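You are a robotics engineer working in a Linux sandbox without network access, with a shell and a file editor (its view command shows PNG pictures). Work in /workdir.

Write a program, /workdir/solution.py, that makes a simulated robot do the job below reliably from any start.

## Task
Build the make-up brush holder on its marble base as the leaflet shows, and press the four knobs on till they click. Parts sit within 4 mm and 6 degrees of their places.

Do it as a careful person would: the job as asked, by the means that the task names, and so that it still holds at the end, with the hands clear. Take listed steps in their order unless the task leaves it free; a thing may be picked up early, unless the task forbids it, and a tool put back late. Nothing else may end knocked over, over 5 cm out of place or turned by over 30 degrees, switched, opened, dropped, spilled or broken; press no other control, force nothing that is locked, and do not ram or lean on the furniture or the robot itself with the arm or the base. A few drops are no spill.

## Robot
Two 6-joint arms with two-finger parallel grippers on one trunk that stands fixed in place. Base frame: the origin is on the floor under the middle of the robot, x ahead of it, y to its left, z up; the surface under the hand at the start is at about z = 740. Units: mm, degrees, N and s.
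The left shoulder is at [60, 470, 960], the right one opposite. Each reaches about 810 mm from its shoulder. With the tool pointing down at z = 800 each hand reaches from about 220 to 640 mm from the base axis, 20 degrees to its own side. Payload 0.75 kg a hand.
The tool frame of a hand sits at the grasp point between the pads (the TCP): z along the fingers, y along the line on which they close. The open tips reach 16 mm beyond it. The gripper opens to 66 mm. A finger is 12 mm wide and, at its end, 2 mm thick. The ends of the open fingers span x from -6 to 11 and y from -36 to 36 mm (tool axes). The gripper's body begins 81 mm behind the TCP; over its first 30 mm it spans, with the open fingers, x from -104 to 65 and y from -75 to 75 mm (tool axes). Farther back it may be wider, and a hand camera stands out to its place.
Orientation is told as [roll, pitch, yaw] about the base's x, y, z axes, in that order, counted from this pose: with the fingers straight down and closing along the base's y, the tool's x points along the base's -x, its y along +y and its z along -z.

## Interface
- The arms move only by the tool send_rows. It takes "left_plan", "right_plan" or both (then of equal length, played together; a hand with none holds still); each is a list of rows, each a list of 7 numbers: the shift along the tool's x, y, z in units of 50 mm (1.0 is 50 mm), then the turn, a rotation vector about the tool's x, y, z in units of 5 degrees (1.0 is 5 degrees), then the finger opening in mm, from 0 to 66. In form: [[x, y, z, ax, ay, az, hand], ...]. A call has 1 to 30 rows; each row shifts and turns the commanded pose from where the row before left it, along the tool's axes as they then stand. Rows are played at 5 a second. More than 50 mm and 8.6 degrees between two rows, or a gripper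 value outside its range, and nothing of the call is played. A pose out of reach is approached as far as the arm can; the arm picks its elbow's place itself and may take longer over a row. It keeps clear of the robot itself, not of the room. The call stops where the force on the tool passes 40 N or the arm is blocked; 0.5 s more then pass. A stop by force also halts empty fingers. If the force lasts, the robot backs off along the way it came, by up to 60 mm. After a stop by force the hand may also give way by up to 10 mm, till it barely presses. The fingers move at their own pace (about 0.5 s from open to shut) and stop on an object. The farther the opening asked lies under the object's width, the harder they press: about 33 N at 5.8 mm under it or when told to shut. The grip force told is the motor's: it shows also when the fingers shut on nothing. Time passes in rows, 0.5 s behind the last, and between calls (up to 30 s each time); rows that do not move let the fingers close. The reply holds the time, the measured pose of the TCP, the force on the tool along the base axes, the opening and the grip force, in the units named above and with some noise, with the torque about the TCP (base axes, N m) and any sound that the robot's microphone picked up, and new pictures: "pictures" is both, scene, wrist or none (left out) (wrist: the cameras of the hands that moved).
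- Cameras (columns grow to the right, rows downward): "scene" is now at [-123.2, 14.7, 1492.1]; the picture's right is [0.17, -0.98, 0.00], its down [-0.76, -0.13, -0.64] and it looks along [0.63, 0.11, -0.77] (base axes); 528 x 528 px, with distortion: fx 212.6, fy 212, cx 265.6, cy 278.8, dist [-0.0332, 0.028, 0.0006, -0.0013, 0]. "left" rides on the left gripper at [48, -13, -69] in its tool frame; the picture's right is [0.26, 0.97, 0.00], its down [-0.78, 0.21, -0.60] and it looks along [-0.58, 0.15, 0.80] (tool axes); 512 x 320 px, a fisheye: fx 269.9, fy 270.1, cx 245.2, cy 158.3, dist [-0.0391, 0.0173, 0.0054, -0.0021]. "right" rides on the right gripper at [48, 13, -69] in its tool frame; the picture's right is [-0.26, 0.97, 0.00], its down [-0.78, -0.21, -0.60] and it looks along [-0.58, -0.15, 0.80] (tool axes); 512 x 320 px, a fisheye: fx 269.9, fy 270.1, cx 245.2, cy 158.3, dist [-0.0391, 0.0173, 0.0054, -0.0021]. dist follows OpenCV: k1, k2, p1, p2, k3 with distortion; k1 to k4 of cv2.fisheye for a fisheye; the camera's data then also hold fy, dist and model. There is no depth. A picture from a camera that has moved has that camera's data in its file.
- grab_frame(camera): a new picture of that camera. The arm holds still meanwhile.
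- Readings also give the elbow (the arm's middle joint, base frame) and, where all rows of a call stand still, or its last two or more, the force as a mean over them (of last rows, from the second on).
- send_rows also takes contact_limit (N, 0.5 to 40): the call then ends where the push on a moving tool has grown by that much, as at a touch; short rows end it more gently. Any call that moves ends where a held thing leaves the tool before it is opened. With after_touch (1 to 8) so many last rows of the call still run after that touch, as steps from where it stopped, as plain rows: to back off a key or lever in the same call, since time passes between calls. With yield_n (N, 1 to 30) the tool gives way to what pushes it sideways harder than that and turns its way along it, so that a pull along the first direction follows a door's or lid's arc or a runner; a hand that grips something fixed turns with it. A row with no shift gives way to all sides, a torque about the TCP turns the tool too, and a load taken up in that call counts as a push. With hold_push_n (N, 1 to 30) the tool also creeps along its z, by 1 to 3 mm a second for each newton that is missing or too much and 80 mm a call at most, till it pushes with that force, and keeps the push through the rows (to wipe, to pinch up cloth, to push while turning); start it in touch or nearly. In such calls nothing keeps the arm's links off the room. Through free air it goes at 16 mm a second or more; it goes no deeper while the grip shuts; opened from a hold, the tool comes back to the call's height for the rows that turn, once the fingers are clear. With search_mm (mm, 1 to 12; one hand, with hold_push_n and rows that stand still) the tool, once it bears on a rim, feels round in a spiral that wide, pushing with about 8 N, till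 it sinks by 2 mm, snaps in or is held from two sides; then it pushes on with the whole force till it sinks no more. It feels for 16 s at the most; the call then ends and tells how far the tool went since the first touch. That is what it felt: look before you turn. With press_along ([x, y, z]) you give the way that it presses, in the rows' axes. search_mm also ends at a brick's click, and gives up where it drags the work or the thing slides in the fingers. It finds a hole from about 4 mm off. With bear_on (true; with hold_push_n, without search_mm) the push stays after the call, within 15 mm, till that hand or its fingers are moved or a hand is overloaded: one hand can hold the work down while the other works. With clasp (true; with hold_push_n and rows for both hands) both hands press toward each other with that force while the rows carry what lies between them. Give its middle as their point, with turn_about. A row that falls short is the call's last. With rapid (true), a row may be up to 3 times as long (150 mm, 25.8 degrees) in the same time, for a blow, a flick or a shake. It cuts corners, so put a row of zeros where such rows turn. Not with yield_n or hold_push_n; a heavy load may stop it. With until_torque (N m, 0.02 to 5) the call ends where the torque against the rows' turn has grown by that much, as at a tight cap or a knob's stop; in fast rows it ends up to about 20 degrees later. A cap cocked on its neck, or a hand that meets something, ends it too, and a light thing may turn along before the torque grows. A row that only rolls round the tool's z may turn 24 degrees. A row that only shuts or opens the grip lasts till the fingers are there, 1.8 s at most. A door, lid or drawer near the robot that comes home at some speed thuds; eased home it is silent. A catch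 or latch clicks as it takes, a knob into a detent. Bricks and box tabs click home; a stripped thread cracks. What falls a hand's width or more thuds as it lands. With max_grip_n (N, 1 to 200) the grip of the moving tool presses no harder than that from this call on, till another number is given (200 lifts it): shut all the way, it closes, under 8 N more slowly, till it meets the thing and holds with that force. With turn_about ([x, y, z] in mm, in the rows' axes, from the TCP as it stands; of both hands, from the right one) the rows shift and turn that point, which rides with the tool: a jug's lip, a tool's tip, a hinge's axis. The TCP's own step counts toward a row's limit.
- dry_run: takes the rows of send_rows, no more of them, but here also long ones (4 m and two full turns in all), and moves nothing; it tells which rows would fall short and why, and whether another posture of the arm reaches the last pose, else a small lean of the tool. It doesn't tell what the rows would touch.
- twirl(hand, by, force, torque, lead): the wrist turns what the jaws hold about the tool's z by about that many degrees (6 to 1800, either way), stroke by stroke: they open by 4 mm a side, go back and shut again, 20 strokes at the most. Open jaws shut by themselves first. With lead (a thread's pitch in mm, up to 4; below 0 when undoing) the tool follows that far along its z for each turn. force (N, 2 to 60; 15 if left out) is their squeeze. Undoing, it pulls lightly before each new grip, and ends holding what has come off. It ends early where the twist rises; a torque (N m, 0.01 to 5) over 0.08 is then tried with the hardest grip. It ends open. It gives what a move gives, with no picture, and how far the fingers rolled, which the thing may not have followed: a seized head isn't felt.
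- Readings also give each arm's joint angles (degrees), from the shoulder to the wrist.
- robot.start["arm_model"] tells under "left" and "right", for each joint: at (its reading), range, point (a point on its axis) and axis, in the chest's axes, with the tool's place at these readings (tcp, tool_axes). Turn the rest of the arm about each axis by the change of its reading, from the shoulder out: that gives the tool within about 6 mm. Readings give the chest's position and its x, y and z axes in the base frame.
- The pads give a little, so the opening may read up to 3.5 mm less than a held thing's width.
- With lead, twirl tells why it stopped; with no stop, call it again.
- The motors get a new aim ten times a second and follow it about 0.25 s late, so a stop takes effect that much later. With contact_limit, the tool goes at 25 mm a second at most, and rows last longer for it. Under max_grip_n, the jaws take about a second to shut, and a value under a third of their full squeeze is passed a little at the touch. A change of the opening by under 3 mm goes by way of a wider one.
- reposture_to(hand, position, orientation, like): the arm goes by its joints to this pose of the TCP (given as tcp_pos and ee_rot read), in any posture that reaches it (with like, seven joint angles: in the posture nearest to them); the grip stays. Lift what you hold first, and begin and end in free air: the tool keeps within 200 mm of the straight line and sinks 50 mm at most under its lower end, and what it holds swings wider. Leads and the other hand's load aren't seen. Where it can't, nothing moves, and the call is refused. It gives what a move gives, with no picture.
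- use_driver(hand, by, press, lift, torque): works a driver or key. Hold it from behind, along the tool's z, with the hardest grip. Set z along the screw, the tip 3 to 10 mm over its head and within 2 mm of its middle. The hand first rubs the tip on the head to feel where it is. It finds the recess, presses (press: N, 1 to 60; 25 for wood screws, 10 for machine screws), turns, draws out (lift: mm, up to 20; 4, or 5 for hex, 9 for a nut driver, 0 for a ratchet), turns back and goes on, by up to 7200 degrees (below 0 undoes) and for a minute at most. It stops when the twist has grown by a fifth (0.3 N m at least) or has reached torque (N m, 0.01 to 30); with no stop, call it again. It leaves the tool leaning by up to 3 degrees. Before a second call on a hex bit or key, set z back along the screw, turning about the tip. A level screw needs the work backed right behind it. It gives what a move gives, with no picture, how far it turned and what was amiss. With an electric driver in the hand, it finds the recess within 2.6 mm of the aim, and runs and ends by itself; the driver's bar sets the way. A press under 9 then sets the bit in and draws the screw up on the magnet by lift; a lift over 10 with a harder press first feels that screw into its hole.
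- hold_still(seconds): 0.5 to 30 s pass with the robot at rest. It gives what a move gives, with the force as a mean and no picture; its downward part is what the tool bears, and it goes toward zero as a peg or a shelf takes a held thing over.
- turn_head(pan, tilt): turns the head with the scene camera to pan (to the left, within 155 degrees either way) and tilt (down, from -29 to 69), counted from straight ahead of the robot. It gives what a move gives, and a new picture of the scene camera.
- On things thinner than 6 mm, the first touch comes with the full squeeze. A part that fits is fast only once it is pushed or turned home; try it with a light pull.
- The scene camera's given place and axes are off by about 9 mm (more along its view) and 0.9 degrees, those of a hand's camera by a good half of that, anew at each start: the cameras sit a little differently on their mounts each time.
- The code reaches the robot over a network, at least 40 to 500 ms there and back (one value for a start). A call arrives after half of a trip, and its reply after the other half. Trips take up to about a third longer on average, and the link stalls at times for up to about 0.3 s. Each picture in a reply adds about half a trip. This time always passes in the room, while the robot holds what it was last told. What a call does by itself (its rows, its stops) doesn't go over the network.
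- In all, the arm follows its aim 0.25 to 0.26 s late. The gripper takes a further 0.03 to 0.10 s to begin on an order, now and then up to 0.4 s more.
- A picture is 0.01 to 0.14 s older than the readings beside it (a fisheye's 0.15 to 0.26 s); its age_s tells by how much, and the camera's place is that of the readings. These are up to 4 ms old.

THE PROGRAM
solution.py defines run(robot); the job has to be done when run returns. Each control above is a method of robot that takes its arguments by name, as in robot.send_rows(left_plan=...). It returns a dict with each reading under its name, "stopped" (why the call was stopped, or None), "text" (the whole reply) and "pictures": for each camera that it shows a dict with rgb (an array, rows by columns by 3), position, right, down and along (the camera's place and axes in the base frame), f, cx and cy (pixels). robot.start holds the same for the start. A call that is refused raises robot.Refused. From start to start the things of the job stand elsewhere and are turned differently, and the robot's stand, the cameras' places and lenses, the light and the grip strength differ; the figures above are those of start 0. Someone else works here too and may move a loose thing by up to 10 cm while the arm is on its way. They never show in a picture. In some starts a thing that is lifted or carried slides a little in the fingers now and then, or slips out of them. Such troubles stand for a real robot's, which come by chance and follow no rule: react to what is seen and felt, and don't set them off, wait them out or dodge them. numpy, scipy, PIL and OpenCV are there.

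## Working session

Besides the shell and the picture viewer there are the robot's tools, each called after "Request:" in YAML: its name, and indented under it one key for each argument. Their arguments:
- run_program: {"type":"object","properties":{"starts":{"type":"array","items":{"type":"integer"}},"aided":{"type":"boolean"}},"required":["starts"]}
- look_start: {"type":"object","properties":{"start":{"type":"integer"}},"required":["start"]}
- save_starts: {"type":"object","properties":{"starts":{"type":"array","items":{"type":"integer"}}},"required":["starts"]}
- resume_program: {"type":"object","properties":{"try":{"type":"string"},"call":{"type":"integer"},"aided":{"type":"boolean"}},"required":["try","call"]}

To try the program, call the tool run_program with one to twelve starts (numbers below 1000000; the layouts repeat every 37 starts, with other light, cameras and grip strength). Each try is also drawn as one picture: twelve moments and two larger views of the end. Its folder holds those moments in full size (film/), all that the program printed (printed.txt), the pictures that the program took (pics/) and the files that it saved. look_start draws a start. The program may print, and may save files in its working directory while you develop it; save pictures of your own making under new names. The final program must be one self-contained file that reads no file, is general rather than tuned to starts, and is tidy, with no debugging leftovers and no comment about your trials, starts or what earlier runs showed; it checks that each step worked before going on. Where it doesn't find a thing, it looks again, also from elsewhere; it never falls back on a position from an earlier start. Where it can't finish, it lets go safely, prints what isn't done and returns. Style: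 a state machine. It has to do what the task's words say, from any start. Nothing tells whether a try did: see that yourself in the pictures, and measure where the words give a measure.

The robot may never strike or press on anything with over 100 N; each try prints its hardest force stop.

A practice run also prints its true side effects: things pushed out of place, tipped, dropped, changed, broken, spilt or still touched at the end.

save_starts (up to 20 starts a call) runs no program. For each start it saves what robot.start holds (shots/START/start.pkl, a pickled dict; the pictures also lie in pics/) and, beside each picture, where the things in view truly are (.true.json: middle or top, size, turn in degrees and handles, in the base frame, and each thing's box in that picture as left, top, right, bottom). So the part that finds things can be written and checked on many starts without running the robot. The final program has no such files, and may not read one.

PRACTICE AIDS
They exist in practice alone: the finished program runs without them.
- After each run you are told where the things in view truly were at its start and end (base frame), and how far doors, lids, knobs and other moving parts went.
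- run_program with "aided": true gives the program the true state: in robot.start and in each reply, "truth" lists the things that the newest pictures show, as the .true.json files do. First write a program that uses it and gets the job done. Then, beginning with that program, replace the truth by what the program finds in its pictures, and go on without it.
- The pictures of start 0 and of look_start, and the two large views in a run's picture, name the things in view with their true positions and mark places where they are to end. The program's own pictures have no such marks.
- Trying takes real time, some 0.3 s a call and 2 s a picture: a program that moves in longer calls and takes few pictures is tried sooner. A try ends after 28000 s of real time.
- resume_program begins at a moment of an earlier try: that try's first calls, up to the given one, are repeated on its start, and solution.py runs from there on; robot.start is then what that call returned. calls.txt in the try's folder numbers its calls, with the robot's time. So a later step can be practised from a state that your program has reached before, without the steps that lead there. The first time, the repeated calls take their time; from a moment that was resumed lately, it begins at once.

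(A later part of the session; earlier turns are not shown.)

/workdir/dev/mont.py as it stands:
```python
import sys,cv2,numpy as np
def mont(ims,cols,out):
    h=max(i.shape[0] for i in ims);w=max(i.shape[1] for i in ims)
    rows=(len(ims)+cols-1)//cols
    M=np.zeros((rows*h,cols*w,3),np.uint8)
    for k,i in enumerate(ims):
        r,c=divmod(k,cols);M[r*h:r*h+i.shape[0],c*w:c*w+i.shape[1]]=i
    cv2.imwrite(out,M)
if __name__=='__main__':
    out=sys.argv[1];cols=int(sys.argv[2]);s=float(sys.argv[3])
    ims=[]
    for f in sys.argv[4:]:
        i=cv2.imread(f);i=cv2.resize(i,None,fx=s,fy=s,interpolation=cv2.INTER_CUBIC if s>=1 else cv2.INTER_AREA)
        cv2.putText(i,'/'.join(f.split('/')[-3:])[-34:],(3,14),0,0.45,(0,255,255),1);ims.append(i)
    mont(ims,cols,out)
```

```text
truly, at the end (base frame, mm): marble base middle [320.0, 65.0, 748.0], turned 10.0 degrees; pink pane middle [455.0, 402.0, 795.0], turned -7.0 degrees; pink pane middle [451.0, 363.0, 795.0], turned -7.0 degrees; pink pane middle [446.0, 323.0, 795.0], turned -7.0 degrees; pink pane middle [441.0, 283.0, 795.0], turned -7.0 degrees; white divider middle [318.0, 63.0, 811.0], turned -80.0 degrees; teal divider middle [432.0, 204.0, 793.0], turned -7.0 degrees; grooved post middle [422.0, -76.0, 808.0], turned -75.0 degrees; grooved post middle [437.0, -130.0, 808.0], turned -75.0 degrees; grooved post middle [451.0, -184.0, 808.0], turned -75.0 degrees; grooved post middle [465.0, -238.0, 808.0], turned -75.0 degrees; top frame middle [333.0, -129.0, 764.0], turned -75.0 degrees; pearl knob middle [440.0, 39.0, 749.0], turned -118.0 degrees; pearl knob middle [317.0, -270.0, 758.0], turned -5.0 degrees; pearl knob middle [395.0, -47.0, 758.0], turned 177.0 degrees; pearl knob middle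 [517.0, -300.0, 749.0], turned 126.0 degrees
variant 6
  see 0 r marble  ok 2.6 0.88/66
  see 1 l marble  ok 1.7 0.90/65
plan white [ 0.   28.75 15.57 40.  ]
  see 2 l white d ok 1.2 0.60/18
  see 3 l white d ok 0.6 0.57/19
picked white 2.0 [ 0.32 -0.34 -0.47 -0.15 -0.06  0.07]
  see 4 l white d ok 3.6 0.59/12
  inhand [ 0.44 -0.06 -1.62  0.01 -2.06  0.22]
Traceback (most recent call last):
  File "solution.py", line 1197, in run
    posts(robot,k) if k<6 else white(robot,k-6)
                               ~~~~~^^^^^^^^^^^
  File "solution.py", line 1157, in white
    v=insert(rig,L,part,'white',S,8,[]);tool,off,look,up,seat=[v[k] for k in('tool','off','look','up','seat')]
  File "solution.py", line 1109, in insert
    travel(obs,find_lookout(obs,pts,170,35,[tool(up(0))]))
    ~~~~~~^^^^^^^^^^^^^^^^^^^^^^^^^^^^^^^^^^^^^^^^^^^^^^^^
  File "solution.py", line 969, in travel
    raise Trouble(f"no free way for the {hand.side} arm")
<run_path>.Trouble: no free way for the right arm

start 167: the program crashed; ended at 53 s after 33 calls; force stops 1, the hardest at 44 N; side effects: bh post0 is still touched; picture: runs/014_start167/film.png
truly, at the start (base frame, mm): marble base middle [320.0, 65.0, 748.0], turned 10.0 degrees; pink pane middle [455.0, 402.0, 795.0], turned -7.0 degrees; pink pane middle [451.0, 363.0, 795.0], turned -7.0 degrees; pink pane middle [446.0, 323.0, 795.0], turned -7.0 degrees; pink pane middle [441.0, 283.0, 795.0], turned -7.0 degrees; white divider middle [437.0, 244.0, 793.0], turned -7.0 degrees; teal divider middle [432.0, 204.0, 793.0], turned -7.0 degrees; grooved post middle [422.0, -76.0, 808.0], turned -75.0 degrees; grooved post middle [437.0, -130.0, 808.0], turned -75.0 degrees; grooved post middle [451.0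, -184.0, 808.0], turned -75.0 degrees; grooved post middle [465.0, -238.0, 808.0], turned -75.0 degrees; top frame middle [333.0, -129.0, 764.0], turned -75.0 degrees; pearl knob middle [440.0, 39.0, 749.0], turned -118.0 degrees; pearl knob middle [317.0, -270.0, 758.0], turned -5.0 degrees; pearl knob middle [395.0, -47.0, 758.0], turned 177.0 degrees; post board middle [374.0, -175.0, 751.0], turned -75.0 degrees
truly, at the end (base frame, mm): marble base middle [320.0, 65.0, 748.0], turned 10.0 degrees; pink pane middle [455.0, 402.0, 795.0], turned -7.0 degrees; pink pane middle [451.0, 363.0, 795.0], turned -7.0 degrees; pink pane middle [446.0, 323.0, 795.0], turned -7.0 degrees; pink pane middle [441.0, 283.0, 795.0], turned -7.0 degrees; white divider middle [437.0, 244.0, 793.0], turned -7.0 degrees; teal divider middle [432.0, 204.0, 793.0], turned -7.0 degrees; grooved post middle [271.0, 98.0, 811.0], turned 4.0 degrees; grooved post middle [437.0, -130.0, 808.0], turned -75.0 degrees; grooved post middle [451.0, -184.0, 808.0], turned -75.0 degrees; top frame middle [333.0, -129.0, 764.0], turned -75.0 degrees; pearl knob middle [440.0, 39.0, 749.0], turned -118.0 degrees; pearl knob middle [317.0, -270.0, 758.0], turned -5.0 degrees; pearl knob middle [395.0, -47.0, 758.0], turned 177.0 degrees; pane board middle [444.0, 302.0, 752.0], turned -97.0 degrees; post board middle [374.0, -175.0, 751.0], turned -75.0 degrees
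variant 2
  see 0 r marble  ok 2.6 0.93/66
  see 1 l marble  ok 1.8 0.93/65
plan post [23.8  18.06 12.41 40.  ]
  see 2 r grooved ok 1.7 0.74/19
  see 3 r grooved ok 2.5 0.67/20
picked post 15.3 [ 0.12  0.83  0.58  0.02 -0.09  0.3 ]
  see 4 r grooved ok 1.5 0.49/10
  inhand [-0.28  1.69 -0.03  0.92  0.15 -0.67]
  see 5 l marble  ok 1.4 0.48/44 grooved FAIL 1.7 0.25/9
  see 6 r marble  ok 1.3 0.89/11 grooved FAIL 1.5 0.21/10
  off [ 3.8  8.3 45.7  2.1 -1.  -0.2] [0.58 1.15 1.15 0.9  0.34 0.62]
wrist dir [-0.02 -0.24  0.97] f 0
Traceback (most recent call last):
  File "solution.py", line 1197, in run
    posts(robot,k) if k<6 else white(robot,k-6)
    ~~~~~^^^^^^^^^
  File "solution.py", line 1144, in posts
    R.glide(E(2.5,3));R.settle(E(2.5,3),tip=apply(part.local,p),slack=(1,1.2));o=[off(p)[:3]]
                      ~~~~~~~~^^^^^^^^^^^^^^^^^^^^^^^^^^^^^^^^^^^^^^^^^^^^^^^^
  File "solution.py", line 817, in settle
    self.glide(goal)
    ~~~~~~~~~~^^^^^^
  File "solution.py", line 809, in glide
    self.play([self.angles(T) for T in path[1:]], **options)
    ~~~~~~~~~^^^^^^^^^^^^^^^^^^^^^^^^^^^^^^^^^^^^^^^^^^^^^^^
  File "solution.py", line 796, in play
    self.send(self.rows_for(angles, push))
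    ~~~~~~~~~^^^^^^^^^^^^^^^^^^^^^^^^^^^^^
  File "solution.py", line 776, in send
    raise Trouble(f"the {self.side} arm was stopped: {reply['stopped']}")
<run_path>.Trouble: the right arm was stopped: stopped in row 2 (right hand): the force on the tool passed its limit at 44 N (the readings are from after the stop); the commanded pose is now the measured one

start 204: the program ran to its end; ended at 123 s after 90 calls; force stops 0; side effects: bh post0 is still touched; picture: runs/014_start204/film.png
truly, at the start (base frame, mm): marble base middle [320.0, 65.0, 748.0], turned 10.0 degrees; pink pane middle [455.0, 403.0, 795.0], turned -7.0 degrees; pink pane middle [451.0, 363.0, 795.0], turned -7.0 degrees; pink pane middle [446.0, 323.0, 795.0], turned -7.0 degrees; pink pane middle [441.0, 283.0, 795.0], turned -7.0 degrees; white divider middle [437.0, 244.0, 793.0], turned -7.0 degrees; teal divider middle [432.0, 204.0, 793.0], turned -7.0 degrees; grooved post middle [422.0, -75.0, 808.0], turned -75.0 degrees; grooved post middle [437.0, -130.0, 808.0], turned -75.0 degrees; grooved post middle [451.0, -184.0, 808.0], turned -75.0 degrees; grooved post middle [465.0, -238.0, 808.0], turned -75.0 degrees; top frame middle [333.0, -129.0, 764.0], turned -75.0 degrees; pearl knob middle [440.0, 39.0, 749.0], turned -118.0 degrees; pearl knob middle [317.0, -270.0, 758.0], turned -5.0 degrees; pearl knob middle [395.0, -46.0, 758.0], turned 177.0 degrees; pearl knob middle [517.0, -300.0, 749.0], turned 126.0 degrees
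truly, at the end (base frame, mm): marble base middle [320.0, 65.0, 748.0], turned 10.0 degrees; pink pane middle [455.0, 403.0, 795.0], turned -7.0 degrees; pink pane middle [451.0, 363.0, 795.0], turned -7.0 degrees; pink pane middle [446.0, 323.0, 795.0], turned -7.0 degrees; pink pane middle [441.0, 283.0, 795.0], turned -7.0 degrees; white divider middle [437.0, 244.0, 793.0], turned -7.0 degrees; teal divider middle [432.0, 204.0, 793.0], turned -7.0 degrees; grooved post middle [371.0, 30.0, 822.0], turned 11.0 degrees; grooved post middle [437.0, -130.0, 808.0], turned -75.0 degrees; grooved post middle [451.0, -184.0, 808.0], turned -75.0 degrees; grooved post middle [465.0, -238.0, 808.0], turned -75.0 degrees; top frame middle [333.0, -129.0, 764.0], turned -75.0 degrees; pearl knob middle [440.0, 39.0, 749.0], turned -118.0 degrees; pearl knob middle [317.0, -270.0, 758.0], turned -5.0 degrees; pearl knob middle [395.0, -46.0, 758.0], turned 177.0 degrees; pearl knob middle [517.0, -300.0, 749.0], turned 126.0 degrees
variant 4
  see 0 r marble  ok 2.7 0.92/65
  see 1 l marble  ok 1.7 0.90/63
plan post [15.   16.22 18.92 40.  ]
  see 2 r grooved ok 2.8 0.73/21
  see 3 r grooved ok 2.2 0.71/20
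picked post 15.1 [ 0.03  0.19  0.31 -0.15 -0.27  0.16]
  see 4 r grooved ok 1.8 0.73/17
  inhand [-0.18 -2.35  1.07 -1.39  0.13 -0.47]
  see 5 l marble  ok 0.5 0.91/54 grooved ok 2.3 0.60/14
  see 6 r marble  ok 1.1 0.88/36 grooved ok 1.5 0.71/16
  off [-0.5 -5.3 22.8 -0.6  0.6 -0.1] [0.18 0.29 0.35 0.27 0.17 0.43]
wrist dir [-0.02 -0.16  0.99] f 0
RES 1 -1 [-2.3  2.4 14.2] [-2.3  2.9 12.8] [ 0.8  0.5 11.5] [-0.   1.1  5.4] [ 0.3  0.6  0.5  0.2  0.2 -0. ]
RES -1 1 [ 2.  -1.9 15.1] [ 4.3 -1.  13.6] [ 2.1  0.4 11.5] [ 2.9  1.3 10.9]
  see 7 l marble  ok 1.1 0.91/53 grooved ok 0.6 0.67/14
  see 8 r marble  ok 0.8 0.89/42 grooved ok 1.2 0.71/17
  off [ 1.5 -1.6 20.2 -0.2  0.  -0.5] [0.16 0.27 0.3  0.25 0.15 0.39]
RES -1 -1 [ 3.2  2.7 15.5] [ 2.9  3.  11.2] [-0.1 -0.3 10. ] [0.2 0.1 6.1] [ 0.1  0.1  0.6 -0.1 -0.1  0.2]
RES 1 -1 [-2.2  2.4 14.5] [-1.9  2.3 11.4] [-0.5  0.9 10.4] [-0.4  0.7  6.5] [ 0.2  0.5  0.5  0.3  0.4 -0.4]
RES -1 1 [ 2.1 -2.1 14.9] [ 3.  -1.9 11.6] [ 2.   0.1 11.6] [0.8 0.6 8.2] [ 0.1 -0.9  0.6 -0.2 -0.   0.1]
  see 9 l marble  ok 0.3 0.90/54 grooved ok 0.3 0.64/14
  see 10 r marble  ok 1.0 0.90/40 grooved ok 1.3 0.72/17
  off [ 0.4 -0.2 20.7  0.5 -0.2  0.1] [0.15 0.27 0.29 0.24 0.15 0.37]
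RES -1 -1 [ 3.1  1.7 15.2] [ 4.3  2.2 13.1] [-0.2 -0.7  8.7] [ 0.1 -0.5  6. ] [-0.  -0.8  0.6  0.  -0.1 -0.1]

start 241: the program ran to its end; ended at 149 s after 92 calls; force stops 0; side effects: bh post0 is still touched; picture: runs/014_start241/film.png
truly, at the start (base frame, mm): marble base middle [320.0, 65.0, 748.0], turned 10.0 degrees; pink pane middle [455.0, 402.0, 795.0], turned -7.0 degrees; pink pane middle [451.0, 363.0, 795.0], turned -7.0 degrees; pink pane middle [446.0, 323.0, 795.0], turned -7.0 degrees; pink pane middle [441.0, 283.0, 795.0], turned -7.0 degrees; white divider middle [437.0, 244.0, 793.0], turned -7.0 degrees; teal divider middle [432.0, 204.0, 793.0], turned -7.0 degrees; grooved post middle [422.0, -76.0, 808.0], turned -75.0 degrees; grooved post middle [437.0, -130.0, 808.0], turned -75.0 degrees; grooved post middle [451.0, -184.0, 808.0], turned -75.0 degrees; grooved post middle [465.0, -238.0, 808.0], turned -75.0 degrees; top frame middle [333.0, -129.0, 764.0], turned -75.0 degrees; pearl knob middle [440.0, 39.0, 749.0], turned -118.0 degrees; pearl knob middle [317.0, -270.0, 758.0], turned -5.0 degrees; pearl knob middle [395.0, -47.0, 758.0], turned 177.0 degrees; post board middle [374.0, -175.0, 751.0], turned -75.0 degrees
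truly, at the end (base frame, mm): marble base middle [320.0, 65.0, 748.0], turned 10.0 degrees; pink pane middle [455.0, 402.0, 795.0], turned -7.0 degrees; pink pane middle [451.0, 363.0, 795.0], turned -7.0 degrees; pink pane middle [446.0, 323.0, 795.0], turned -7.0 degrees; pink pane middle [441.0, 283.0, 795.0], turned -7.0 degrees; white divider middle [437.0, 244.0, 793.0], turned -7.0 degrees; teal divider middle [432.0, 204.0, 793.0], turned -7.0 degrees; grooved post middle [355.0, 117.0, 824.0], turned 10.0 degrees; grooved post middle [437.0, -130.0, 808.0], turned -75.0 degrees; grooved post middle [451.0, -184.0, 808.0], turned -75.0 degrees; grooved post middle [465.0, -238.0, 808.0], turned -75.0 degrees; top frame middle [333.0, -129.0, 764.0], turned -75.0 degrees; pearl knob middle [440.0, 39.0, 749.0], turned -118.0 degrees; pearl knob middle [317.0, -270.0, 758.0], turned -5.0 degrees; pearl knob middle [395.0, -47.0, 758.0], turned 177.0 degrees; pane board middle [444.0, 302.0, 752.0], turned -97.0 degrees
variant 1
  see 0 r marble  ok 2.7 0.92/66
  see 1 l marble  ok 1.8 0.92/66
plan post [39.   11.25 20.58 40.  ]
  see 2 r grooved ok 1.2 0.73/15
  see 3 r grooved ok 1.5 0.68/16
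picked post 15.3 [-0.4  -0.19 -0.18  0.03  0.1  -0.18]
  see 4 r grooved ok 1.4 0.69/14
  inhand [-0.15  0.38  0.88 -0.18  0.11 -0.01]
  see 5 l marble  ok 1.0 0.92/39 grooved ok 2.8 0.81/18
  see 6 r marble  FAIL -1.0 0.00/0 grooved ok 0.8 0.66/14
  off [-4.5 -3.6 23.6 -1.6  0.5  0.6] [1.11 0.93 0.76 0.35 0.27 0.49]
wrist dir [-0.03 -0.4   0.91] f 1
RES 1 -1 [-2.4  2.2 15.4] [-2.4  1.7 11.2] [-1.6  1.4 10.3] [ 1.   2.5 10. ]
RES -1 1 [ 2.7 -3.  14.5] [ 2.9 -2.   9.9] [ 2.1 -1.3  9.5] [ 0.5 -1.3  5.1] [ 1.1 -2.7 -0.4 -0.7 -0.4  0.5]
  see 7 l marble  ok 0.4 0.91/38 grooved ok 2.6 0.80/17
  see 8 r marble  FAIL -1.0 0.00/0 grooved ok 1.2 0.66/13
  off [-2.2 -0.2 17.3  1.   0.  -0.3] [1.03 0.85 0.7  0.33 0.27 0.46]
RES -1 -1 [ 3.5  2.5 13.9] [ 2.6  2.2 11.7] [2.2 0.  9.2] [ 2.3  0.4 10.1]
RES 1 -1 [-3.3  2.5 15.2] [-2.9  2.3 10.1] [-3.   2.4 10.2] [-0.2  2.6  9.8]
RES -1 1 [ 2.  -2.3 13.4] [ 2.8 -0.6 11. ] [ 2.4 -2.7  6.4] [ 2.7 -3.   0.7] [ 2.3 -3.1 -0.7 -0.8 -0.8  0.5]
  see 9 l marble  ok 0.9 0.92/38 grooved ok 1.4 0.81/17
  see 10 r marble  FAIL -1.0 0.00/0 grooved ok 1.7 0.67/14
  off [-0.7 -0.2 18.4  0.5 -0.1 -0.2] [0.96 0.8  0.66 0.32 0.26 0.44]
RES -1 -1 [ 2.9  1.7 15.5] [ 2.1  2.4 10.1] [ 1.6 -3.2  8.2] [ 1.9 -2.3  4.3] [ 1.8 -1.9 -0.3 -0.5 -0.4  0.3]

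start 278: the program crashed; ended at 35 s after 32 calls; force stops 0; side effects: bh lower is still touched; picture: runs/014_start278/film.png
truly, at the start (base frame, mm): marble base middle [320.0, 65.0, 748.0], turned 10.0 degrees; pink pane middle [455.0, 402.0, 795.0], turned -7.0 degrees; pink pane middle [451.0, 363.0, 795.0], turned -7.0 degrees; pink pane middle [446.0, 323.0, 795.0], turned -7.0 degrees; pink pane middle [441.0, 283.0, 795.0], turned -7.0 degrees; white divider middle [437.0, 244.0, 793.0], turned -7.0 degrees; teal divider middle [432.0, 204.0, 793.0], turned -7.0 degrees; grooved post middle [422.0, -76.0, 808.0], turned -75.0 degrees; grooved post middle [437.0, -130.0, 808.0], turned -75.0 degrees; grooved post middle [451.0, -184.0, 808.0], turned -75.0 degrees; grooved post middle [465.0, -238.0, 808.0], turned -75.0 degrees; top frame middle [333.0, -129.0, 764.0], turned -75.0 degrees; pearl knob middle [440.0, 39.0, 749.0], turned -118.0 degrees; pearl knob middle [317.0, -270.0, 758.0], turned -5.0 degrees; pearl knob middle [395.0, -47.0, 758.0], turned 177.0 degrees; pane board middle [444.0, 302.0, 752.0], turned -97.0 degrees
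truly, at the end (base frame, mm): marble base middle [320.0, 65.0, 748.0], turned 10.0 degrees; pink pane middle [455.0, 402.0, 795.0], turned -7.0 degrees; pink pane middle [451.0, 363.0, 795.0], turned -7.0 degrees; pink pane middle [446.0, 323.0, 795.0], turned -7.0 degrees; pink pane middle [441.0, 283.0, 795.0], turned -7.0 degrees; white divider middle [318.0, 66.0, 811.0], turned -80.0 degrees; teal divider middle [432.0, 204.0, 793.0], turned -7.0 degrees; grooved post middle [422.0, -76.0, 808.0], turned -75.0 degrees; grooved post middle [437.0, -130.0, 808.0], turned -75.0 degrees; grooved post middle [451.0, -184.0, 808.0], turned -75.0 degrees; grooved post middle [465.0, -238.0, 808.0], turned -75.0 degrees; top frame middle [333.0, -129.0, 764.0], turned -75.0 degrees; pearl knob middle [440.0, 39.0, 749.0], turned -118.0 degrees; pearl knob middle [317.0, -270.0, 758.0], turned -5.0 degrees; pearl knob middle [395.0, -47.0, 758.0], turned 177.0 degrees; pearl knob middle [517.0, -300.0, 749.0], turned 126.0 degrees
variant 7
  see 0 r marble  ok 2.7 0.90/66
  see 1 l marble  ok 1.8 0.93/66
plan white [ 0.   28.73 15.57 40.  ]
  see 2 l white d ok 1.2 0.67/17
  see 3 l white d ok 0.8 0.62/18
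picked white 1.9 [-0.32  0.73  0.38 -0.03 -0.15  0.22]
  see 4 l white d ok 0.7 0.65/11
  inhand [-1.39 -0.04  0.06 -0.02  0.77  0.03]
Traceback (most recent call last):
  File "solution.py", line 1197, in run
    posts(robot,k) if k<6 else white(robot,k-6)
                               ~~~~~^^^^^^^^^^^
  File "solution.py", line 1157, in white
    v=insert(rig,L,part,'white',S,8,[]);tool,off,look,up,seat=[v[k] for k in('tool','off','look','up','seat')]
  File "solution.py", line 1109, in insert
    travel(obs,find_lookout(obs,pts,170,35,[tool(up(0))]))
    ~~~~~~^^^^^^^^^^^^^^^^^^^^^^^^^^^^^^^^^^^^^^^^^^^^^^^^
  File "solution.py", line 969, in travel
    raise Trouble(f"no free way for the {hand.side} arm")
<run_path>.Trouble: no free way for the right arm

start 315: the program ran to its end; ended at 124 s after 96 calls; force stops 0; side effects: bh post0 is still touched; picture: runs/014_start315/film.png
truly, at the start (base frame, mm): marble base middle [320.0, 65.0, 748.0], turned 10.0 degrees; pink pane middle [455.0, 402.0, 795.0], turned -7.0 degrees; pink pane middle [451.0, 363.0, 795.0], turned -7.0 degrees; pink pane middle [446.0, 323.0, 795.0], turned -7.0 degrees; pink pane middle [441.0, 283.0, 795.0], turned -7.0 degrees; white divider middle [437.0, 244.0, 793.0], turned -7.0 degrees; teal divider middle [432.0, 204.0, 793.0], turned -7.0 degrees; grooved post middle [422.0, -76.0, 808.0], turned -75.0 degrees; grooved post middle [437.0, -130.0, 808.0], turned -75.0 degrees; grooved post middle [451.0, -184.0, 808.0], turned -75.0 degrees; grooved post middle [465.0, -238.0, 808.0], turned -75.0 degrees; top frame middle [333.0, -129.0, 764.0], turned -75.0 degrees; pearl knob middle [440.0, 39.0, 749.0], turned -118.0 degrees; pearl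 knob middle [317.0, -270.0, 758.0], turned -5.0 degrees; pearl knob middle [395.0, -47.0, 758.0], turned 177.0 degrees; pearl knob middle [517.0, -300.0, 749.0], turned 126.0 degrees
truly, at the end (base frame, mm): marble base middle [320.0, 65.0, 748.0], turned 10.0 degrees; pink pane middle [455.0, 402.0, 795.0], turned -7.0 degrees; pink pane middle [451.0, 363.0, 795.0], turned -7.0 degrees; pink pane middle [446.0, 323.0, 795.0], turned -7.0 degrees; pink pane middle [441.0, 283.0, 795.0], turned -7.0 degrees; white divider middle [437.0, 244.0, 793.0], turned -7.0 degrees; teal divider middle [432.0, 204.0, 793.0], turned -7.0 degrees; grooved post middle [372.0, 29.0, 819.0], turned 10.0 degrees; grooved post middle [437.0, -130.0, 808.0], turned -75.0 degrees; grooved post middle [451.0, -184.0, 808.0], turned -75.0 degrees; grooved post middle [465.0, -238.0, 808.0], turned -75.0 degrees; top frame middle [333.0, -129.0, 764.0], turned -75.0 degrees; pearl knob middle [440.0, 39.0, 749.0], turned -118.0 degrees; pearl knob middle [317.0, -270.0, 758.0], turned -5.0 degrees; pearl knob middle [395.0, -47.0, 758.0], turned 177.0 degrees; post board middle [374.0, -175.0, 751.0], turned -75.0 degrees
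variant 5
  see 0 r marble  ok 2.8 0.92/66
  see 1 l marble  ok 1.8 0.92/66
plan post [15.   16.28 18.43 40.  ]
  see 2 r grooved ok 2.8 0.73/22
  see 3 r grooved ok 2.2 0.71/20
picked post 15.2 [-0.59  0.8  -0.05  0.02 -0.06  0.04]
  see 4 r grooved ok 2.0 0.73/17
  inhand [ 0.8  -1.98  0.67 -1.46 -0.6  -0.6 ]
  see 5 l marble  ok 1.6 0.92/66 grooved ok 2.2 0.68/10
  see 6 r marble  ok 1.4 0.90/39 grooved ok 0.8 0.78/17
  off [-1.6 -2.4 24.9 -0.4  0.3 -0.3] [0.17 0.22 0.32 0.24 0.17 0.4 ]
wrist dir [-0.02 -0.15  0.99] f 1
RES 1 -1 [-1.6  2.9 15.8] [-1.3  2.6 11.7] [-0.8  2.4 11.6] [ 1.9  2.1 11.1]
RES -1 1 [ 3.2 -2.4 15.4] [ 2.6 -3.9 10.9] [ 2.2 -3.2 10.7] [ 1.5  0.5 10.5]
  see 7 l marble  ok 0.6 0.92/63 grooved ok 3.7 0.56/10
  see 8 r marble  ok 1.4 0.88/36 grooved ok 4.0 0.72/18
  off [-1.5 -8.  19.5 -3.   0.9 -0.2] [0.17 0.24 0.31 0.23 0.16 0.36]
RES -1 -1 [ 2.3  3.4 15.4] [ 2.9  1.7 11.8] [ 2.1  0.1 11.2] [ 2.5  0.8 11.5]
RES 1 1 [-3.3 -2.1 14.8] [-2.6 -1.8 12.3] [1.2 0.5 6.4] [0.7 0.  5.3] [ 1.2 -0.5  0.8 -0.3 -0.3  0. ]
  see 9 l marble  ok 1.0 0.93/64 grooved ok 0.8 0.70/10
  see 10 r marble  ok 0.9 0.89/36 grooved ok 1.8 0.75/17
  off [-0.4  1.3 22.3  0.1  0.2 -0. ] [0.15 0.23 0.28 0.22 0.15 0.35]
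RES 1 -1 [-3.5  1.9 15. ] [-2.9  1.8 11.9] [-2.3  2.2 12. ] [-0.3  2.9 11.6]
RES -1 1 [ 2.2 -2.6 14.2] [ 3.2 -2.2 11.5] [ 2.1 -2.3 10.7] [ 1.6  2.1 10.7]
  see 11 l marble  ok 0.6 0.92/64 grooved ok 2.9 0.60/10
  see 12 r marble  ok 0.9 0.90/38 grooved ok 4.6 0.69/17
  off [ 1.9 -6.2 20.4 -2.8 -0.4 -0. ] [0.17 0.26 0.28 0.24 0.15 0.36]
RES -1 -1 [ 1.6  2.7 15. ] [ 3.1  4.3 11.7] [ 1.8  0.9 11. ] [ 2.7  1.8 11.6]

start 352: the program ran to its end; ended at 148 s after 84 calls; force stops 0; side effects: bh post0 is still touched; picture: runs/014_start352/film.png
truly, at the start (base frame, mm): marble base middle [320.0, 65.0, 748.0], turned 10.0 degrees; pink pane middle [455.0, 402.0, 795.0], turned -7.0 degrees; pink pane middle [451.0, 363.0, 795.0], turned -7.0 degrees; pink pane middle [446.0, 323.0, 795.0], turned -7.0 degrees; pink pane middle [441.0, 283.0, 795.0], turned -7.0 degrees; white divider middle [437.0, 244.0, 793.0], turned -7.0 degrees; teal divider middle [432.0, 204.0, 793.0], turned -7.0 degrees; grooved post middle [422.0, -76.0, 808.0], turned -75.0 degrees; grooved post middle [437.0, -130.0, 808.0], turned -75.0 degrees; grooved post middle [451.0, -184.0, 808.0], turned -75.0 degrees; grooved post middle [465.0, -238.0, 808.0], turned -75.0 degrees; top frame middle [333.0, -129.0, 764.0], turned -75.0 degrees; pearl knob middle [440.0, 39.0, 749.0], turned -118.0 degrees; pearl knob middle [317.0, -270.0, 758.0], turned -5.0 degrees; pearl knob middle [395.0, -47.0, 758.0], turned 177.0 degrees; pearl knob middle [517.0, -300.0, 749.0], turned 126.0 degrees
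truly, at the end (base frame, mm): marble base middle [320.0, 65.0, 748.0], turned 10.0 degrees; pink pane middle [455.0, 402.0, 795.0], turned -7.0 degrees; pink pane middle [451.0, 363.0, 795.0], turned -7.0 degrees; pink pane middle [446.0, 323.0, 795.0], turned -7.0 degrees; pink pane middle [441.0, 283.0, 795.0], turned -7.0 degrees; white divider middle [437.0, 244.0, 793.0], turned -7.0 degrees; teal divider middle [432.0, 204.0, 793.0], turned -7.0 degrees; grooved post middle [354.0, 116.0, 823.0], turned 10.0 degrees; grooved post middle [437.0, -130.0, 808.0], turned -75.0 degrees; grooved post middle [451.0, -184.0, 808.0], turned -75.0 degrees; grooved post middle [465.0, -238.0, 808.0], turned -75.0 degrees; top frame middle [333.0, -129.0, 764.0], turned -75.0 degrees; pearl knob middle [440.0, 39.0, 749.0], turned -118.0 degrees; pearl knob middle [317.0, -270.0, 758.0], turned -5.0 degrees; pearl knob middle [395.0, -47.0, 758.0], turned 177.0 degrees; pane board middle [444.0, 302.0, 752.0], turned -97.0 degrees
variant 0
  see 0 r marble  ok 2.7 0.90/66
  see 1 l marble  ok 1.6 0.87/66
plan post [39.   11.28 20.58 40.  ]
  see 2 r grooved ok 1.3 0.73/16
  see 3 r grooved ok 2.3 0.69/16
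picked post 15.2 [-0.14 -0.18 -0.18  0.12 -0.07 -0.41]
  see 4 r grooved ok 1.1 0.72/14
  inhand [ 0.52 -0.66  0.38 -0.72 -0.31  0.22]
  see 5 l marble  ok 0.7 0.74/43 grooved ok 3.0 0.75/10
  see 6 r marble  FAIL -1.0 0.00/0 grooved ok 1.0 0.72/14
  off [-4.2 -3.  23.  -0.7  0.5  0.7] [0.58 1.41 0.78 0.49 0.23 0.5 ]
wrist dir [-0.03 -0.42  0.91] f 0
RES 1 -1 [-1.8  2.2 15.4] [-2.   2.3 11.9] [-1.7  2.2 12.1] [-0.6  0.5  6.6] [ 0.4 -0.3  1.6  0.1 -0.1  0.1]
RES -1 1 [ 2.5 -1.8 15.8] [ 3.4 -1.4 13.2] [ 1.2  1.9 13.1] [ 0.8  3.6 12.9]
  see 7 l marble  ok 1.3 0.73/43 grooved ok 1.5 0.70/10
  see 8 r marble  FAIL -1.0 0.00/0 grooved ok 2.7 0.71/14
  off [-1.5 -1.5 15.7  0.4  0.5  0.2] [0.56 1.35 0.74 0.46 0.22 0.48]
RES -1 -1 [ 2.2  2.6 15.4] [ 2.8  3.3 11.2] [-0.5  0.1  9.9] [-0.3  0.6  6. ] [-0.3  0.6  1.  -0.1 -0.4  0.2]
RES 1 -1 [-3.1  2.2 14.3] [-0.8  2.3 11.3] [ 0.3  2.1 11.5] [-1.2  0.6  5.2] [-0.9 -0.2  0.9  0.1  0.2  0.2]
RES -1 1 [ 2.4 -2.8 15.5] [ 3.2 -2.9 11.9] [ 0.4  0.  10.6] [-0.4 -0.5  7.1] [-0.4 -2.   1.1 -0.6 -0.3  0.2]
  see 9 l marble  ok 0.5 0.74/44 grooved ok 1.5 0.71/10
  see 10 r marble  FAIL -1.0 0.00/0 grooved ok 1.7 0.71/14
  off [-0.7  1.  19.2  0.8 -0.1  0.1] [0.53 1.32 0.7  0.46 0.21 0.47]
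RES -1 -1 [ 2.6  2.  14.3] [ 2.4  1.8 10.5] [-0.8 -1.8 10.7] [ 0.1 -1.1  6. ] [-0.4 -1.3  0.5 -0.4 -0.5  0.3]

start 0: the program ran to its end; ended at 51 s after 32 calls; force stops 0; side effects: none; picture: runs/014_start0/film.png
truly, at the start (base frame, mm): marble base middle [515.0, 76.0, 748.0], turned -106.0 degrees; pink pane middle [472.0, 420.0, 795.0], turned -9.0 degrees; pink pane middle [466.0, 381.0, 795.0], turned -9.0 degrees; pink pane middle [459.0, 341.0, 795.0], turned -9.0 degrees; pink pane middle [453.0, 302.0, 795.0], turned -9.0 degrees; white divider middle [447.0, 262.0, 793.0], turned -9.0 degrees; teal divider middle [441.0, 223.0, 793.0], turned -9.0 degrees; grooved post middle [535.0, -81.0, 808.0], turned -90.0 degrees; grooved post middle [535.0, -137.0, 808.0], turned -90.0 degrees; grooved post middle [535.0, -193.0, 808.0], turned -90.0 degrees; grooved post middle [535.0, -249.0, 808.0], turned -90.0 degrees; top frame middle [435.0, -110.0, 764.0], turned -90.0 degrees; pearl knob middle [681.0, -201.0, 749.0], turned -51.0 degrees; pearl knob middle [498.0, -310.0, 749.0], turned 68.0 degrees; pearl knob middle [336.0, 92.0, 749.0], turned -127.0 degrees; pearl knob middle [353.0, -81.0, 749.0], turned -77.0 degrees
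truly, at the end (base frame, mm): marble base middle [411.0, 82.0, 748.0], turned -106.0 degrees; pink pane middle [472.0, 420.0, 795.0], turned -9.0 degrees; pink pane middle [466.0, 381.0, 795.0], turned -9.0 degrees; pink pane middle [459.0, 341.0, 795.0], turned -9.0 degrees; pink pane middle [453.0, 302.0, 795.0], turned -9.0 degrees; white divider middle [447.0, 262.0, 793.0], turned -9.0 degrees; teal divider middle [441.0, 223.0, 793.0], turned -9.0 degrees; grooved post middle [535.0, -81.0, 808.0], turned -90.0 degrees; grooved post middle [535.0, -137.0, 808.0], turned -90.0 degrees; grooved post middle [535.0, -193.0, 808.0], turned -90.0 degrees; grooved post middle [535.0, -249.0, 808.0], turned -90.0 degrees; top frame middle [435.0, -110.0, 764.0], turned -90.0 degrees; pearl knob middle [681.0, -201.0, 749.0], turned -51.0 degrees; pearl knob middle [498.0, -310.0, 749.0], turned 68.0 degrees; pearl knob middle [336.0, 92.0, 749.0], turned -127.0 degrees; pearl knob middle [353.0, -81.0, 749.0], turned -77.0 degrees
  see 0 r marble  ok 2.4 0.91/64
  see 1 l marble  ok 1.1 0.92/63
  see 2 l marble  ok 0.7 0.91/55
drag (np.float64(12.113953796236032), 12)
  see 3 l marble  ok 1.5 0.88/49
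  see 4 l marble  ok 0.9 0.83/40
[ 1.25  0.06  0.71  0.02  0.24 -0.19]
width 7.4
after [407.77  82.27 757.85] [ 11.9 -10.3  -7.1] 7.4 -105.11958091678018
  see 5 l marble  ok 1.3 0.89/41
[409.23  81.42 757.53] -105.36908088349122

start 18: the program ran to its end; ended at 52 s after 30 calls; force stops 0; side effects: none; picture: runs/014_start18/film.png
truly, at the start (base frame, mm): marble base middle [557.0, 82.0, 748.0], turned 177.0 degrees; pink pane middle [440.0, 419.0, 795.0], turned -4.0 degrees; pink pane middle [437.0, 379.0, 795.0], turned -4.0 degrees; pink pane middle [435.0, 339.0, 795.0], turned -4.0 degrees; pink pane middle [432.0, 299.0, 795.0], turned -4.0 degrees; white divider middle [429.0, 259.0, 793.0], turned -4.0 degrees; teal divider middle [426.0, 219.0, 793.0], turned -4.0 degrees; grooved post middle [483.0, -70.0, 808.0], turned -83.0 degrees; grooved post middle [490.0, -126.0, 808.0], turned -83.0 degrees; grooved post middle [498.0, -181.0, 808.0], turned -83.0 degrees; grooved post middle [505.0, -237.0, 808.0], turned -83.0 degrees; top frame middle [388.0, -112.0, 764.0], turned -83.0 degrees; pearl knob middle [304.0, -336.0, 749.0], turned -169.0 degrees; pearl knob middle [457.0, -187.0, 758.0], turned 118.0 degrees; pearl knob middle [565.0, -439.0, 749.0], turned -27.0 degrees; pearl knob middle [393.0, -222.0, 758.0], turned 159.0 degrees
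truly, at the end (base frame, mm): marble base middle [516.0, 53.0, 748.0], turned 177.0 degrees; pink pane middle [440.0, 419.0, 795.0], turned -4.0 degrees; pink pane middle [437.0, 379.0, 795.0], turned -4.0 degrees; pink pane middle [435.0, 339.0, 795.0], turned -4.0 degrees; pink pane middle [432.0, 299.0, 795.0], turned -4.0 degrees; white divider middle [429.0, 259.0, 793.0], turned -4.0 degrees; teal divider middle [426.0, 219.0, 793.0], turned -4.0 degrees; grooved post middle [483.0, -70.0, 808.0], turned -83.0 degrees; grooved post middle [490.0, -126.0, 808.0], turned -83.0 degrees; grooved post middle [498.0, -181.0, 808.0], turned -83.0 degrees; grooved post middle [505.0, -237.0, 808.0], turned -83.0 degrees; top frame middle [388.0, -112.0, 764.0], turned -83.0 degrees; pearl knob middle [304.0, -336.0, 749.0], turned -169.0 degrees; pearl knob middle [457.0, -187.0, 758.0], turned 118.0 degrees; pearl knob middle [565.0, -439.0, 749.0], turned -27.0 degrees; pearl knob middle [393.0, -222.0, 758.0], turned 159.0 degrees
  see 0 r marble  ok 1.7 0.88/57
  see 1 l marble  ok 2.0 0.90/65
  see 2 l marble  FAIL 1.5 0.10/54
drag (np.float64(14.313801374232433), 12)
  see 3 l marble  FAIL 1.6 0.10/39
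  see 4 l marble  FAIL 1.7 0.11/34
[ 0.96  0.96 -0.99  0.01  0.16  0.1 ]
width 0.0
after [399.01  80.6  756.53] [ 8.1 -7.7 -6. ] 0.0 176.9741716296341
  see 5 l marble  FAIL 1.7 0.04/55
[398.6   80.71 756.63] 176.9740425239612
```

```bash
cd /workdir; python - <<'E'
import pickle,sys
sys.path[:0]=['dev']
from core import *
np.set_printoptions(precision=0,suppress=True,linewidth=170)
for s in (167,19,56):
  L=pickle.load(open(f'runs/014_start{s}/log.pkl','rb'))
  for i,l in enumerate(L[-7:]):
    r=l['reply']
    print(s,r['t'],list(l['args'])[1:],np.array(r['left_tcp_pos']),np.array(r['left_ee_rot']),np.array(r['right_tcp_pos']),np.array(r['right_ee_rot']),[x[:200] for x in r['text'].split('\n') if 'reach' in x or 'stop' in x])
E
python dev/mont.py tmp/a.png 2 1 runs/014_start167/film/09* runs/014_start167/film/11* runs/014_start19/film/11* runs/014_start204/film/09*
```

```text
167 41.9 ['right_plan'] [ 300.  298. 1001.] [-0. -0.  4.] [270. 102. 861.] [ -4. -22. 105.] []
167 47.1 ['left_plan'] [ 96. 133. 872.] [ -1. -13. -11.] [269. 103. 861.] [ -4. -23. 105.] []
167 48.1 ['left_plan'] [ 96. 132. 872.] [ -1. -13. -11.] [269. 103. 861.] [ -4. -23. 105.] []
167 49.3 ['right_plan'] [ 96. 132. 872.] [ -1. -13. -11.] [269. 103. 861.] [ -4. -23. 105.] []
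167 50.9 ['right_plan'] [ 97. 131. 872.] [ -1. -13. -11.] [274. 115. 858.] [  1. -18. 104.] []
167 52.0 ['right_plan'] [ 96. 131. 872.] [ -1. -13. -11.] [271. 114. 858.] [  2. -18. 102.] []
167 53.1 ['right_plan'] [ 96. 131. 872.] [ -1. -13. -11.] [272. 113. 857.] [  2. -18. 102.] ['stops so far: 1, the hardest at 44 N', 'stopped in row 2 (right hand): the force on the tool passed its limit at 44 N (the readings are from after the stop); the commanded pose is now the measured one']
19 27.0 ['right_plan'] [ 300.  298. 1000.] [-0. -0.  4.] [422. -73. 829.] [ -4. -27.  20.] []
19 27.8 ['right_plan'] [ 300.  298. 1000.] [-0. -0.  4.] [424. -72. 830.] [ -4. -27.  20.] []
19 29.5 ['right_plan'] [ 300.  298. 1000.] [-0. -0.  4.] [424. -72. 830.] [ -4. -27.  20.] []
19 30.9 ['right_plan'] [ 300.  298. 1000.] [-0. -0.  4.] [424. -72. 846.] [ -4. -27.  20.] []
19 31.8 ['right_plan'] [ 300.  298. 1001.] [-0. -0.  4.] [424. -73. 876.] [ -5. -27.  20.] []
19 32.6 ['right_plan'] [ 300.  298. 1001.] [-0. -0.  4.] [424. -73. 876.] [ -5. -27.  19.] []
19 37.1 ['right_plan'] [ 300.  298. 1001.] [-1. -0.  4.] [269.  96. 840.] [ -3. -21. 104.] []
56 25.2 ['left_plan'] [455. 243. 860.] [-2.  0. -2.] [ 305. -310.  999.] [-5. -1.  2.] []
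56 26.8 ['left_plan'] [456. 243. 832.] [-2. -0. -3.] [ 305. -310.  999.] [-5. -1.  2.] []
56 28.6 ['left_plan'] [456. 243. 831.] [-2. -0. -2.] [ 305. -310.  999.] [-5. -1.  2.] []
56 30.1 ['left_plan'] [456. 243. 847.] [-3. -0. -2.] [ 305. -310.  999.] [-5. -1.  2.] []
56 31.1 ['left_plan'] [456. 242. 876.] [-3. -0. -2.] [ 305. -310.  999.] [-5. -1.  2.] []
56 32.0 ['left_plan'] [456. 242. 877.] [-3. -0. -2.] [ 305. -310.  999.] [-5. -1.  2.] []
56 36.1 ['left_plan'] [321.  46. 852.] [ -0.  -1. -76.] [ 304. -310.  999.] [-5. -1.  2.] []
```

View /workdir/tmp/a.png

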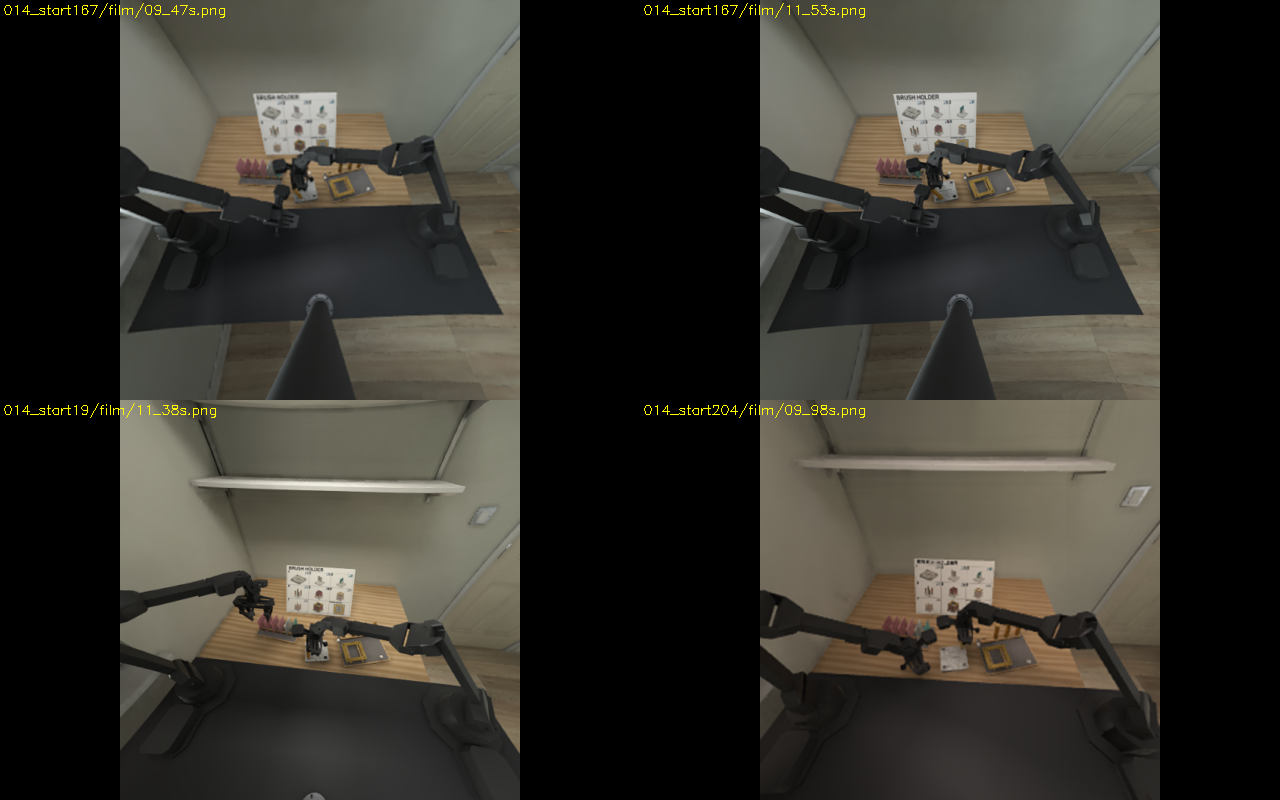

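```bash
cd /workdir; python - <<'E'
import pickle,sys
sys.path[:0]=['dev']
from core import *
np.set_printoptions(precision=1,suppress=True,linewidth=170)
for s in (167,19):
  L=pickle.load(open(f'runs/014_start{s}/log.pkl','rb'))
  for i,l in enumerate(L[8:21]):
    r=l['reply']
    print(s,r['t'],len(l['args'].get('right_plan',[])),np.array(r['right_tcp_pos']),l['aim']['right'][:3,3]-r['right_tcp_pos'],l['pose']['right'][:3,3],np.array(r['right_ft_force']),r['right_width'],[x[:200] for x in r['text'].split('\n') if 'reach' in x or 'stop' in x])
E
python dev/mont.py tmp/a.png 2 0.7 runs/014_start167/v00[3-6].jpg
```

```text
167 24.4 12 [398.8 -84.  884.1] [3.7 5.9 7.1] [396.2 -83.4 884.8] [-5.1 -8.9  1.2] 46.0 []
167 25.4 1 [399.  -83.7 884.3] [3.2 5.3 7.2] [396.4 -83.1 885. ] [-6.1 -8.5  1.5] 46.0 []
167 26.9 3 [411.2 -74.7 854. ] [5.6 4.2 6.9] [409.7 -76.7 854.5] [-6.5 -8.5  1.9] 31.9 []
167 27.8 1 [411.5 -74.4 854. ] [4.7 3.9 7.2] [410.  -76.5 854.4] [-5.7 -8.3  2.6] 31.9 []
167 28.9 1 [412.8 -74.2 854. ] [ 2.4  1.1 16.2] [411.4 -75.7 853.6] [ 6.9 11.4 -1.9] 31.9 []
167 30.5 4 [421.8 -71.9 830. ] [5.2 4.1 8.1] [420.9 -73.6 830. ] [-6.2 -8.5  3.1] 31.9 []
167 31.5 1 [422.9 -71.4 830.7] [3.9 3.3 9.9] [422.1 -73.1 830.7] [-6.1 -9.3  1.5] 31.9 []
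167 33.5 5 [423.9 -71.5 831.3] [2.9 3.7 9.5] [423.1 -73.3 831.2] [-4.2 -6.5  0. ] 15.3 []
167 35.0 4 [423.8 -72.  847.1] [ 4.9  6.6 24.8] [422.7 -73.5 847. ] [ 0.2 -0.5 -7.2] 15.3 []
167 36.2 2 [423.9 -71.2 877. ] [ 4.5  4.2 24.2] [422.4 -72.1 876.8] [-0.9  0.9 -7.5] 16.4 []
167 37.2 1 [424.2 -71.1 877.7] [ 3.9  4.5 23.6] [422.7 -72.  877.5] [ 0.3  0.8 -7.5] 4.8 []
167 41.9 17 [270.  102.1 861.2] [ -3.9  -3.7 -14.8] [272.7 105.7 869.6] [-0.3 -1.3 15.8] 4.8 []
167 47.1 0 [269.4 102.8 861. ] [-0.3  0.2  2.4] [272.1 106.4 869.5] [-0.2 -1.5 15.8] 4.4 []
19 21.3 12 [400.1 -82.7 882.1] [2.3 6.  9.5] [397.6 -82.5 882.4] [-6.  -8.2  1.9] 46.0 []
19 22.1 1 [400.2 -82.4 882.1] [2.4 5.4 8.9] [397.7 -82.3 882.4] [-4.7 -7.3  1.2] 46.0 []
19 23.3 3 [411.  -73.8 853.3] [5.4 3.4 7.9] [409.5 -75.5 853.4] [-5.8 -7.7  2.9] 32.0 []
19 24.1 1 [411.2 -73.6 853.3] [4.3 3.8 7.9] [409.7 -75.3 853.4] [-5.6 -9.   1.7] 32.0 []
19 24.9 1 [412.1 -72.6 853.7] [ 3.3 -0.  19.1] [410.5 -73.8 853.4] [ 6.9 12.4 -4. ] 32.0 []
19 25.7 1 [411.9 -75.3 853.3] [ 3.   2.3 19.1] [410.4 -76.6 853. ] [ 7.9 12.1 -4.1] 32.0 []
19 27.0 4 [422.5 -73.4 828.8] [4.6 5.9 9.1] [421.5 -75.  828.8] [-6.4 -7.9  2.8] 32.0 []
19 27.8 1 [423.7 -72.3 829.6] [1.7 4.9 8.1] [422.6 -73.8 829.6] [-7.2 -9.7  1.5] 32.0 []
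19 29.5 5 [423.9 -72.2 829.7] [1.8 4.7 7.9] [422.8 -73.7 829.7] [-2.1 -4.8  3.2] 15.2 []
19 30.9 4 [423.9 -71.8 845.8] [ 4.8  5.7 24.4] [422.6 -73.  845.7] [ 0.2  0.3 -7.2] 15.2 []
19 31.8 2 [423.7 -72.8 875.6] [ 4.8  5.1 23.9] [422.  -73.4 875.4] [ 1.2  0.9 -7.3] 15.2 []
19 32.6 1 [423.8 -72.7 876.1] [ 4.4  5.1 23.6] [422.  -73.3 875.9] [ 0.3  1.1 -7.6] 15.2 []
19 37.1 17 [268.6  96.3 839.8] [-2.4  2.3  4.4] [270.7 100.4 848.2] [1.7 1.9 2.7] 15.2 []
```

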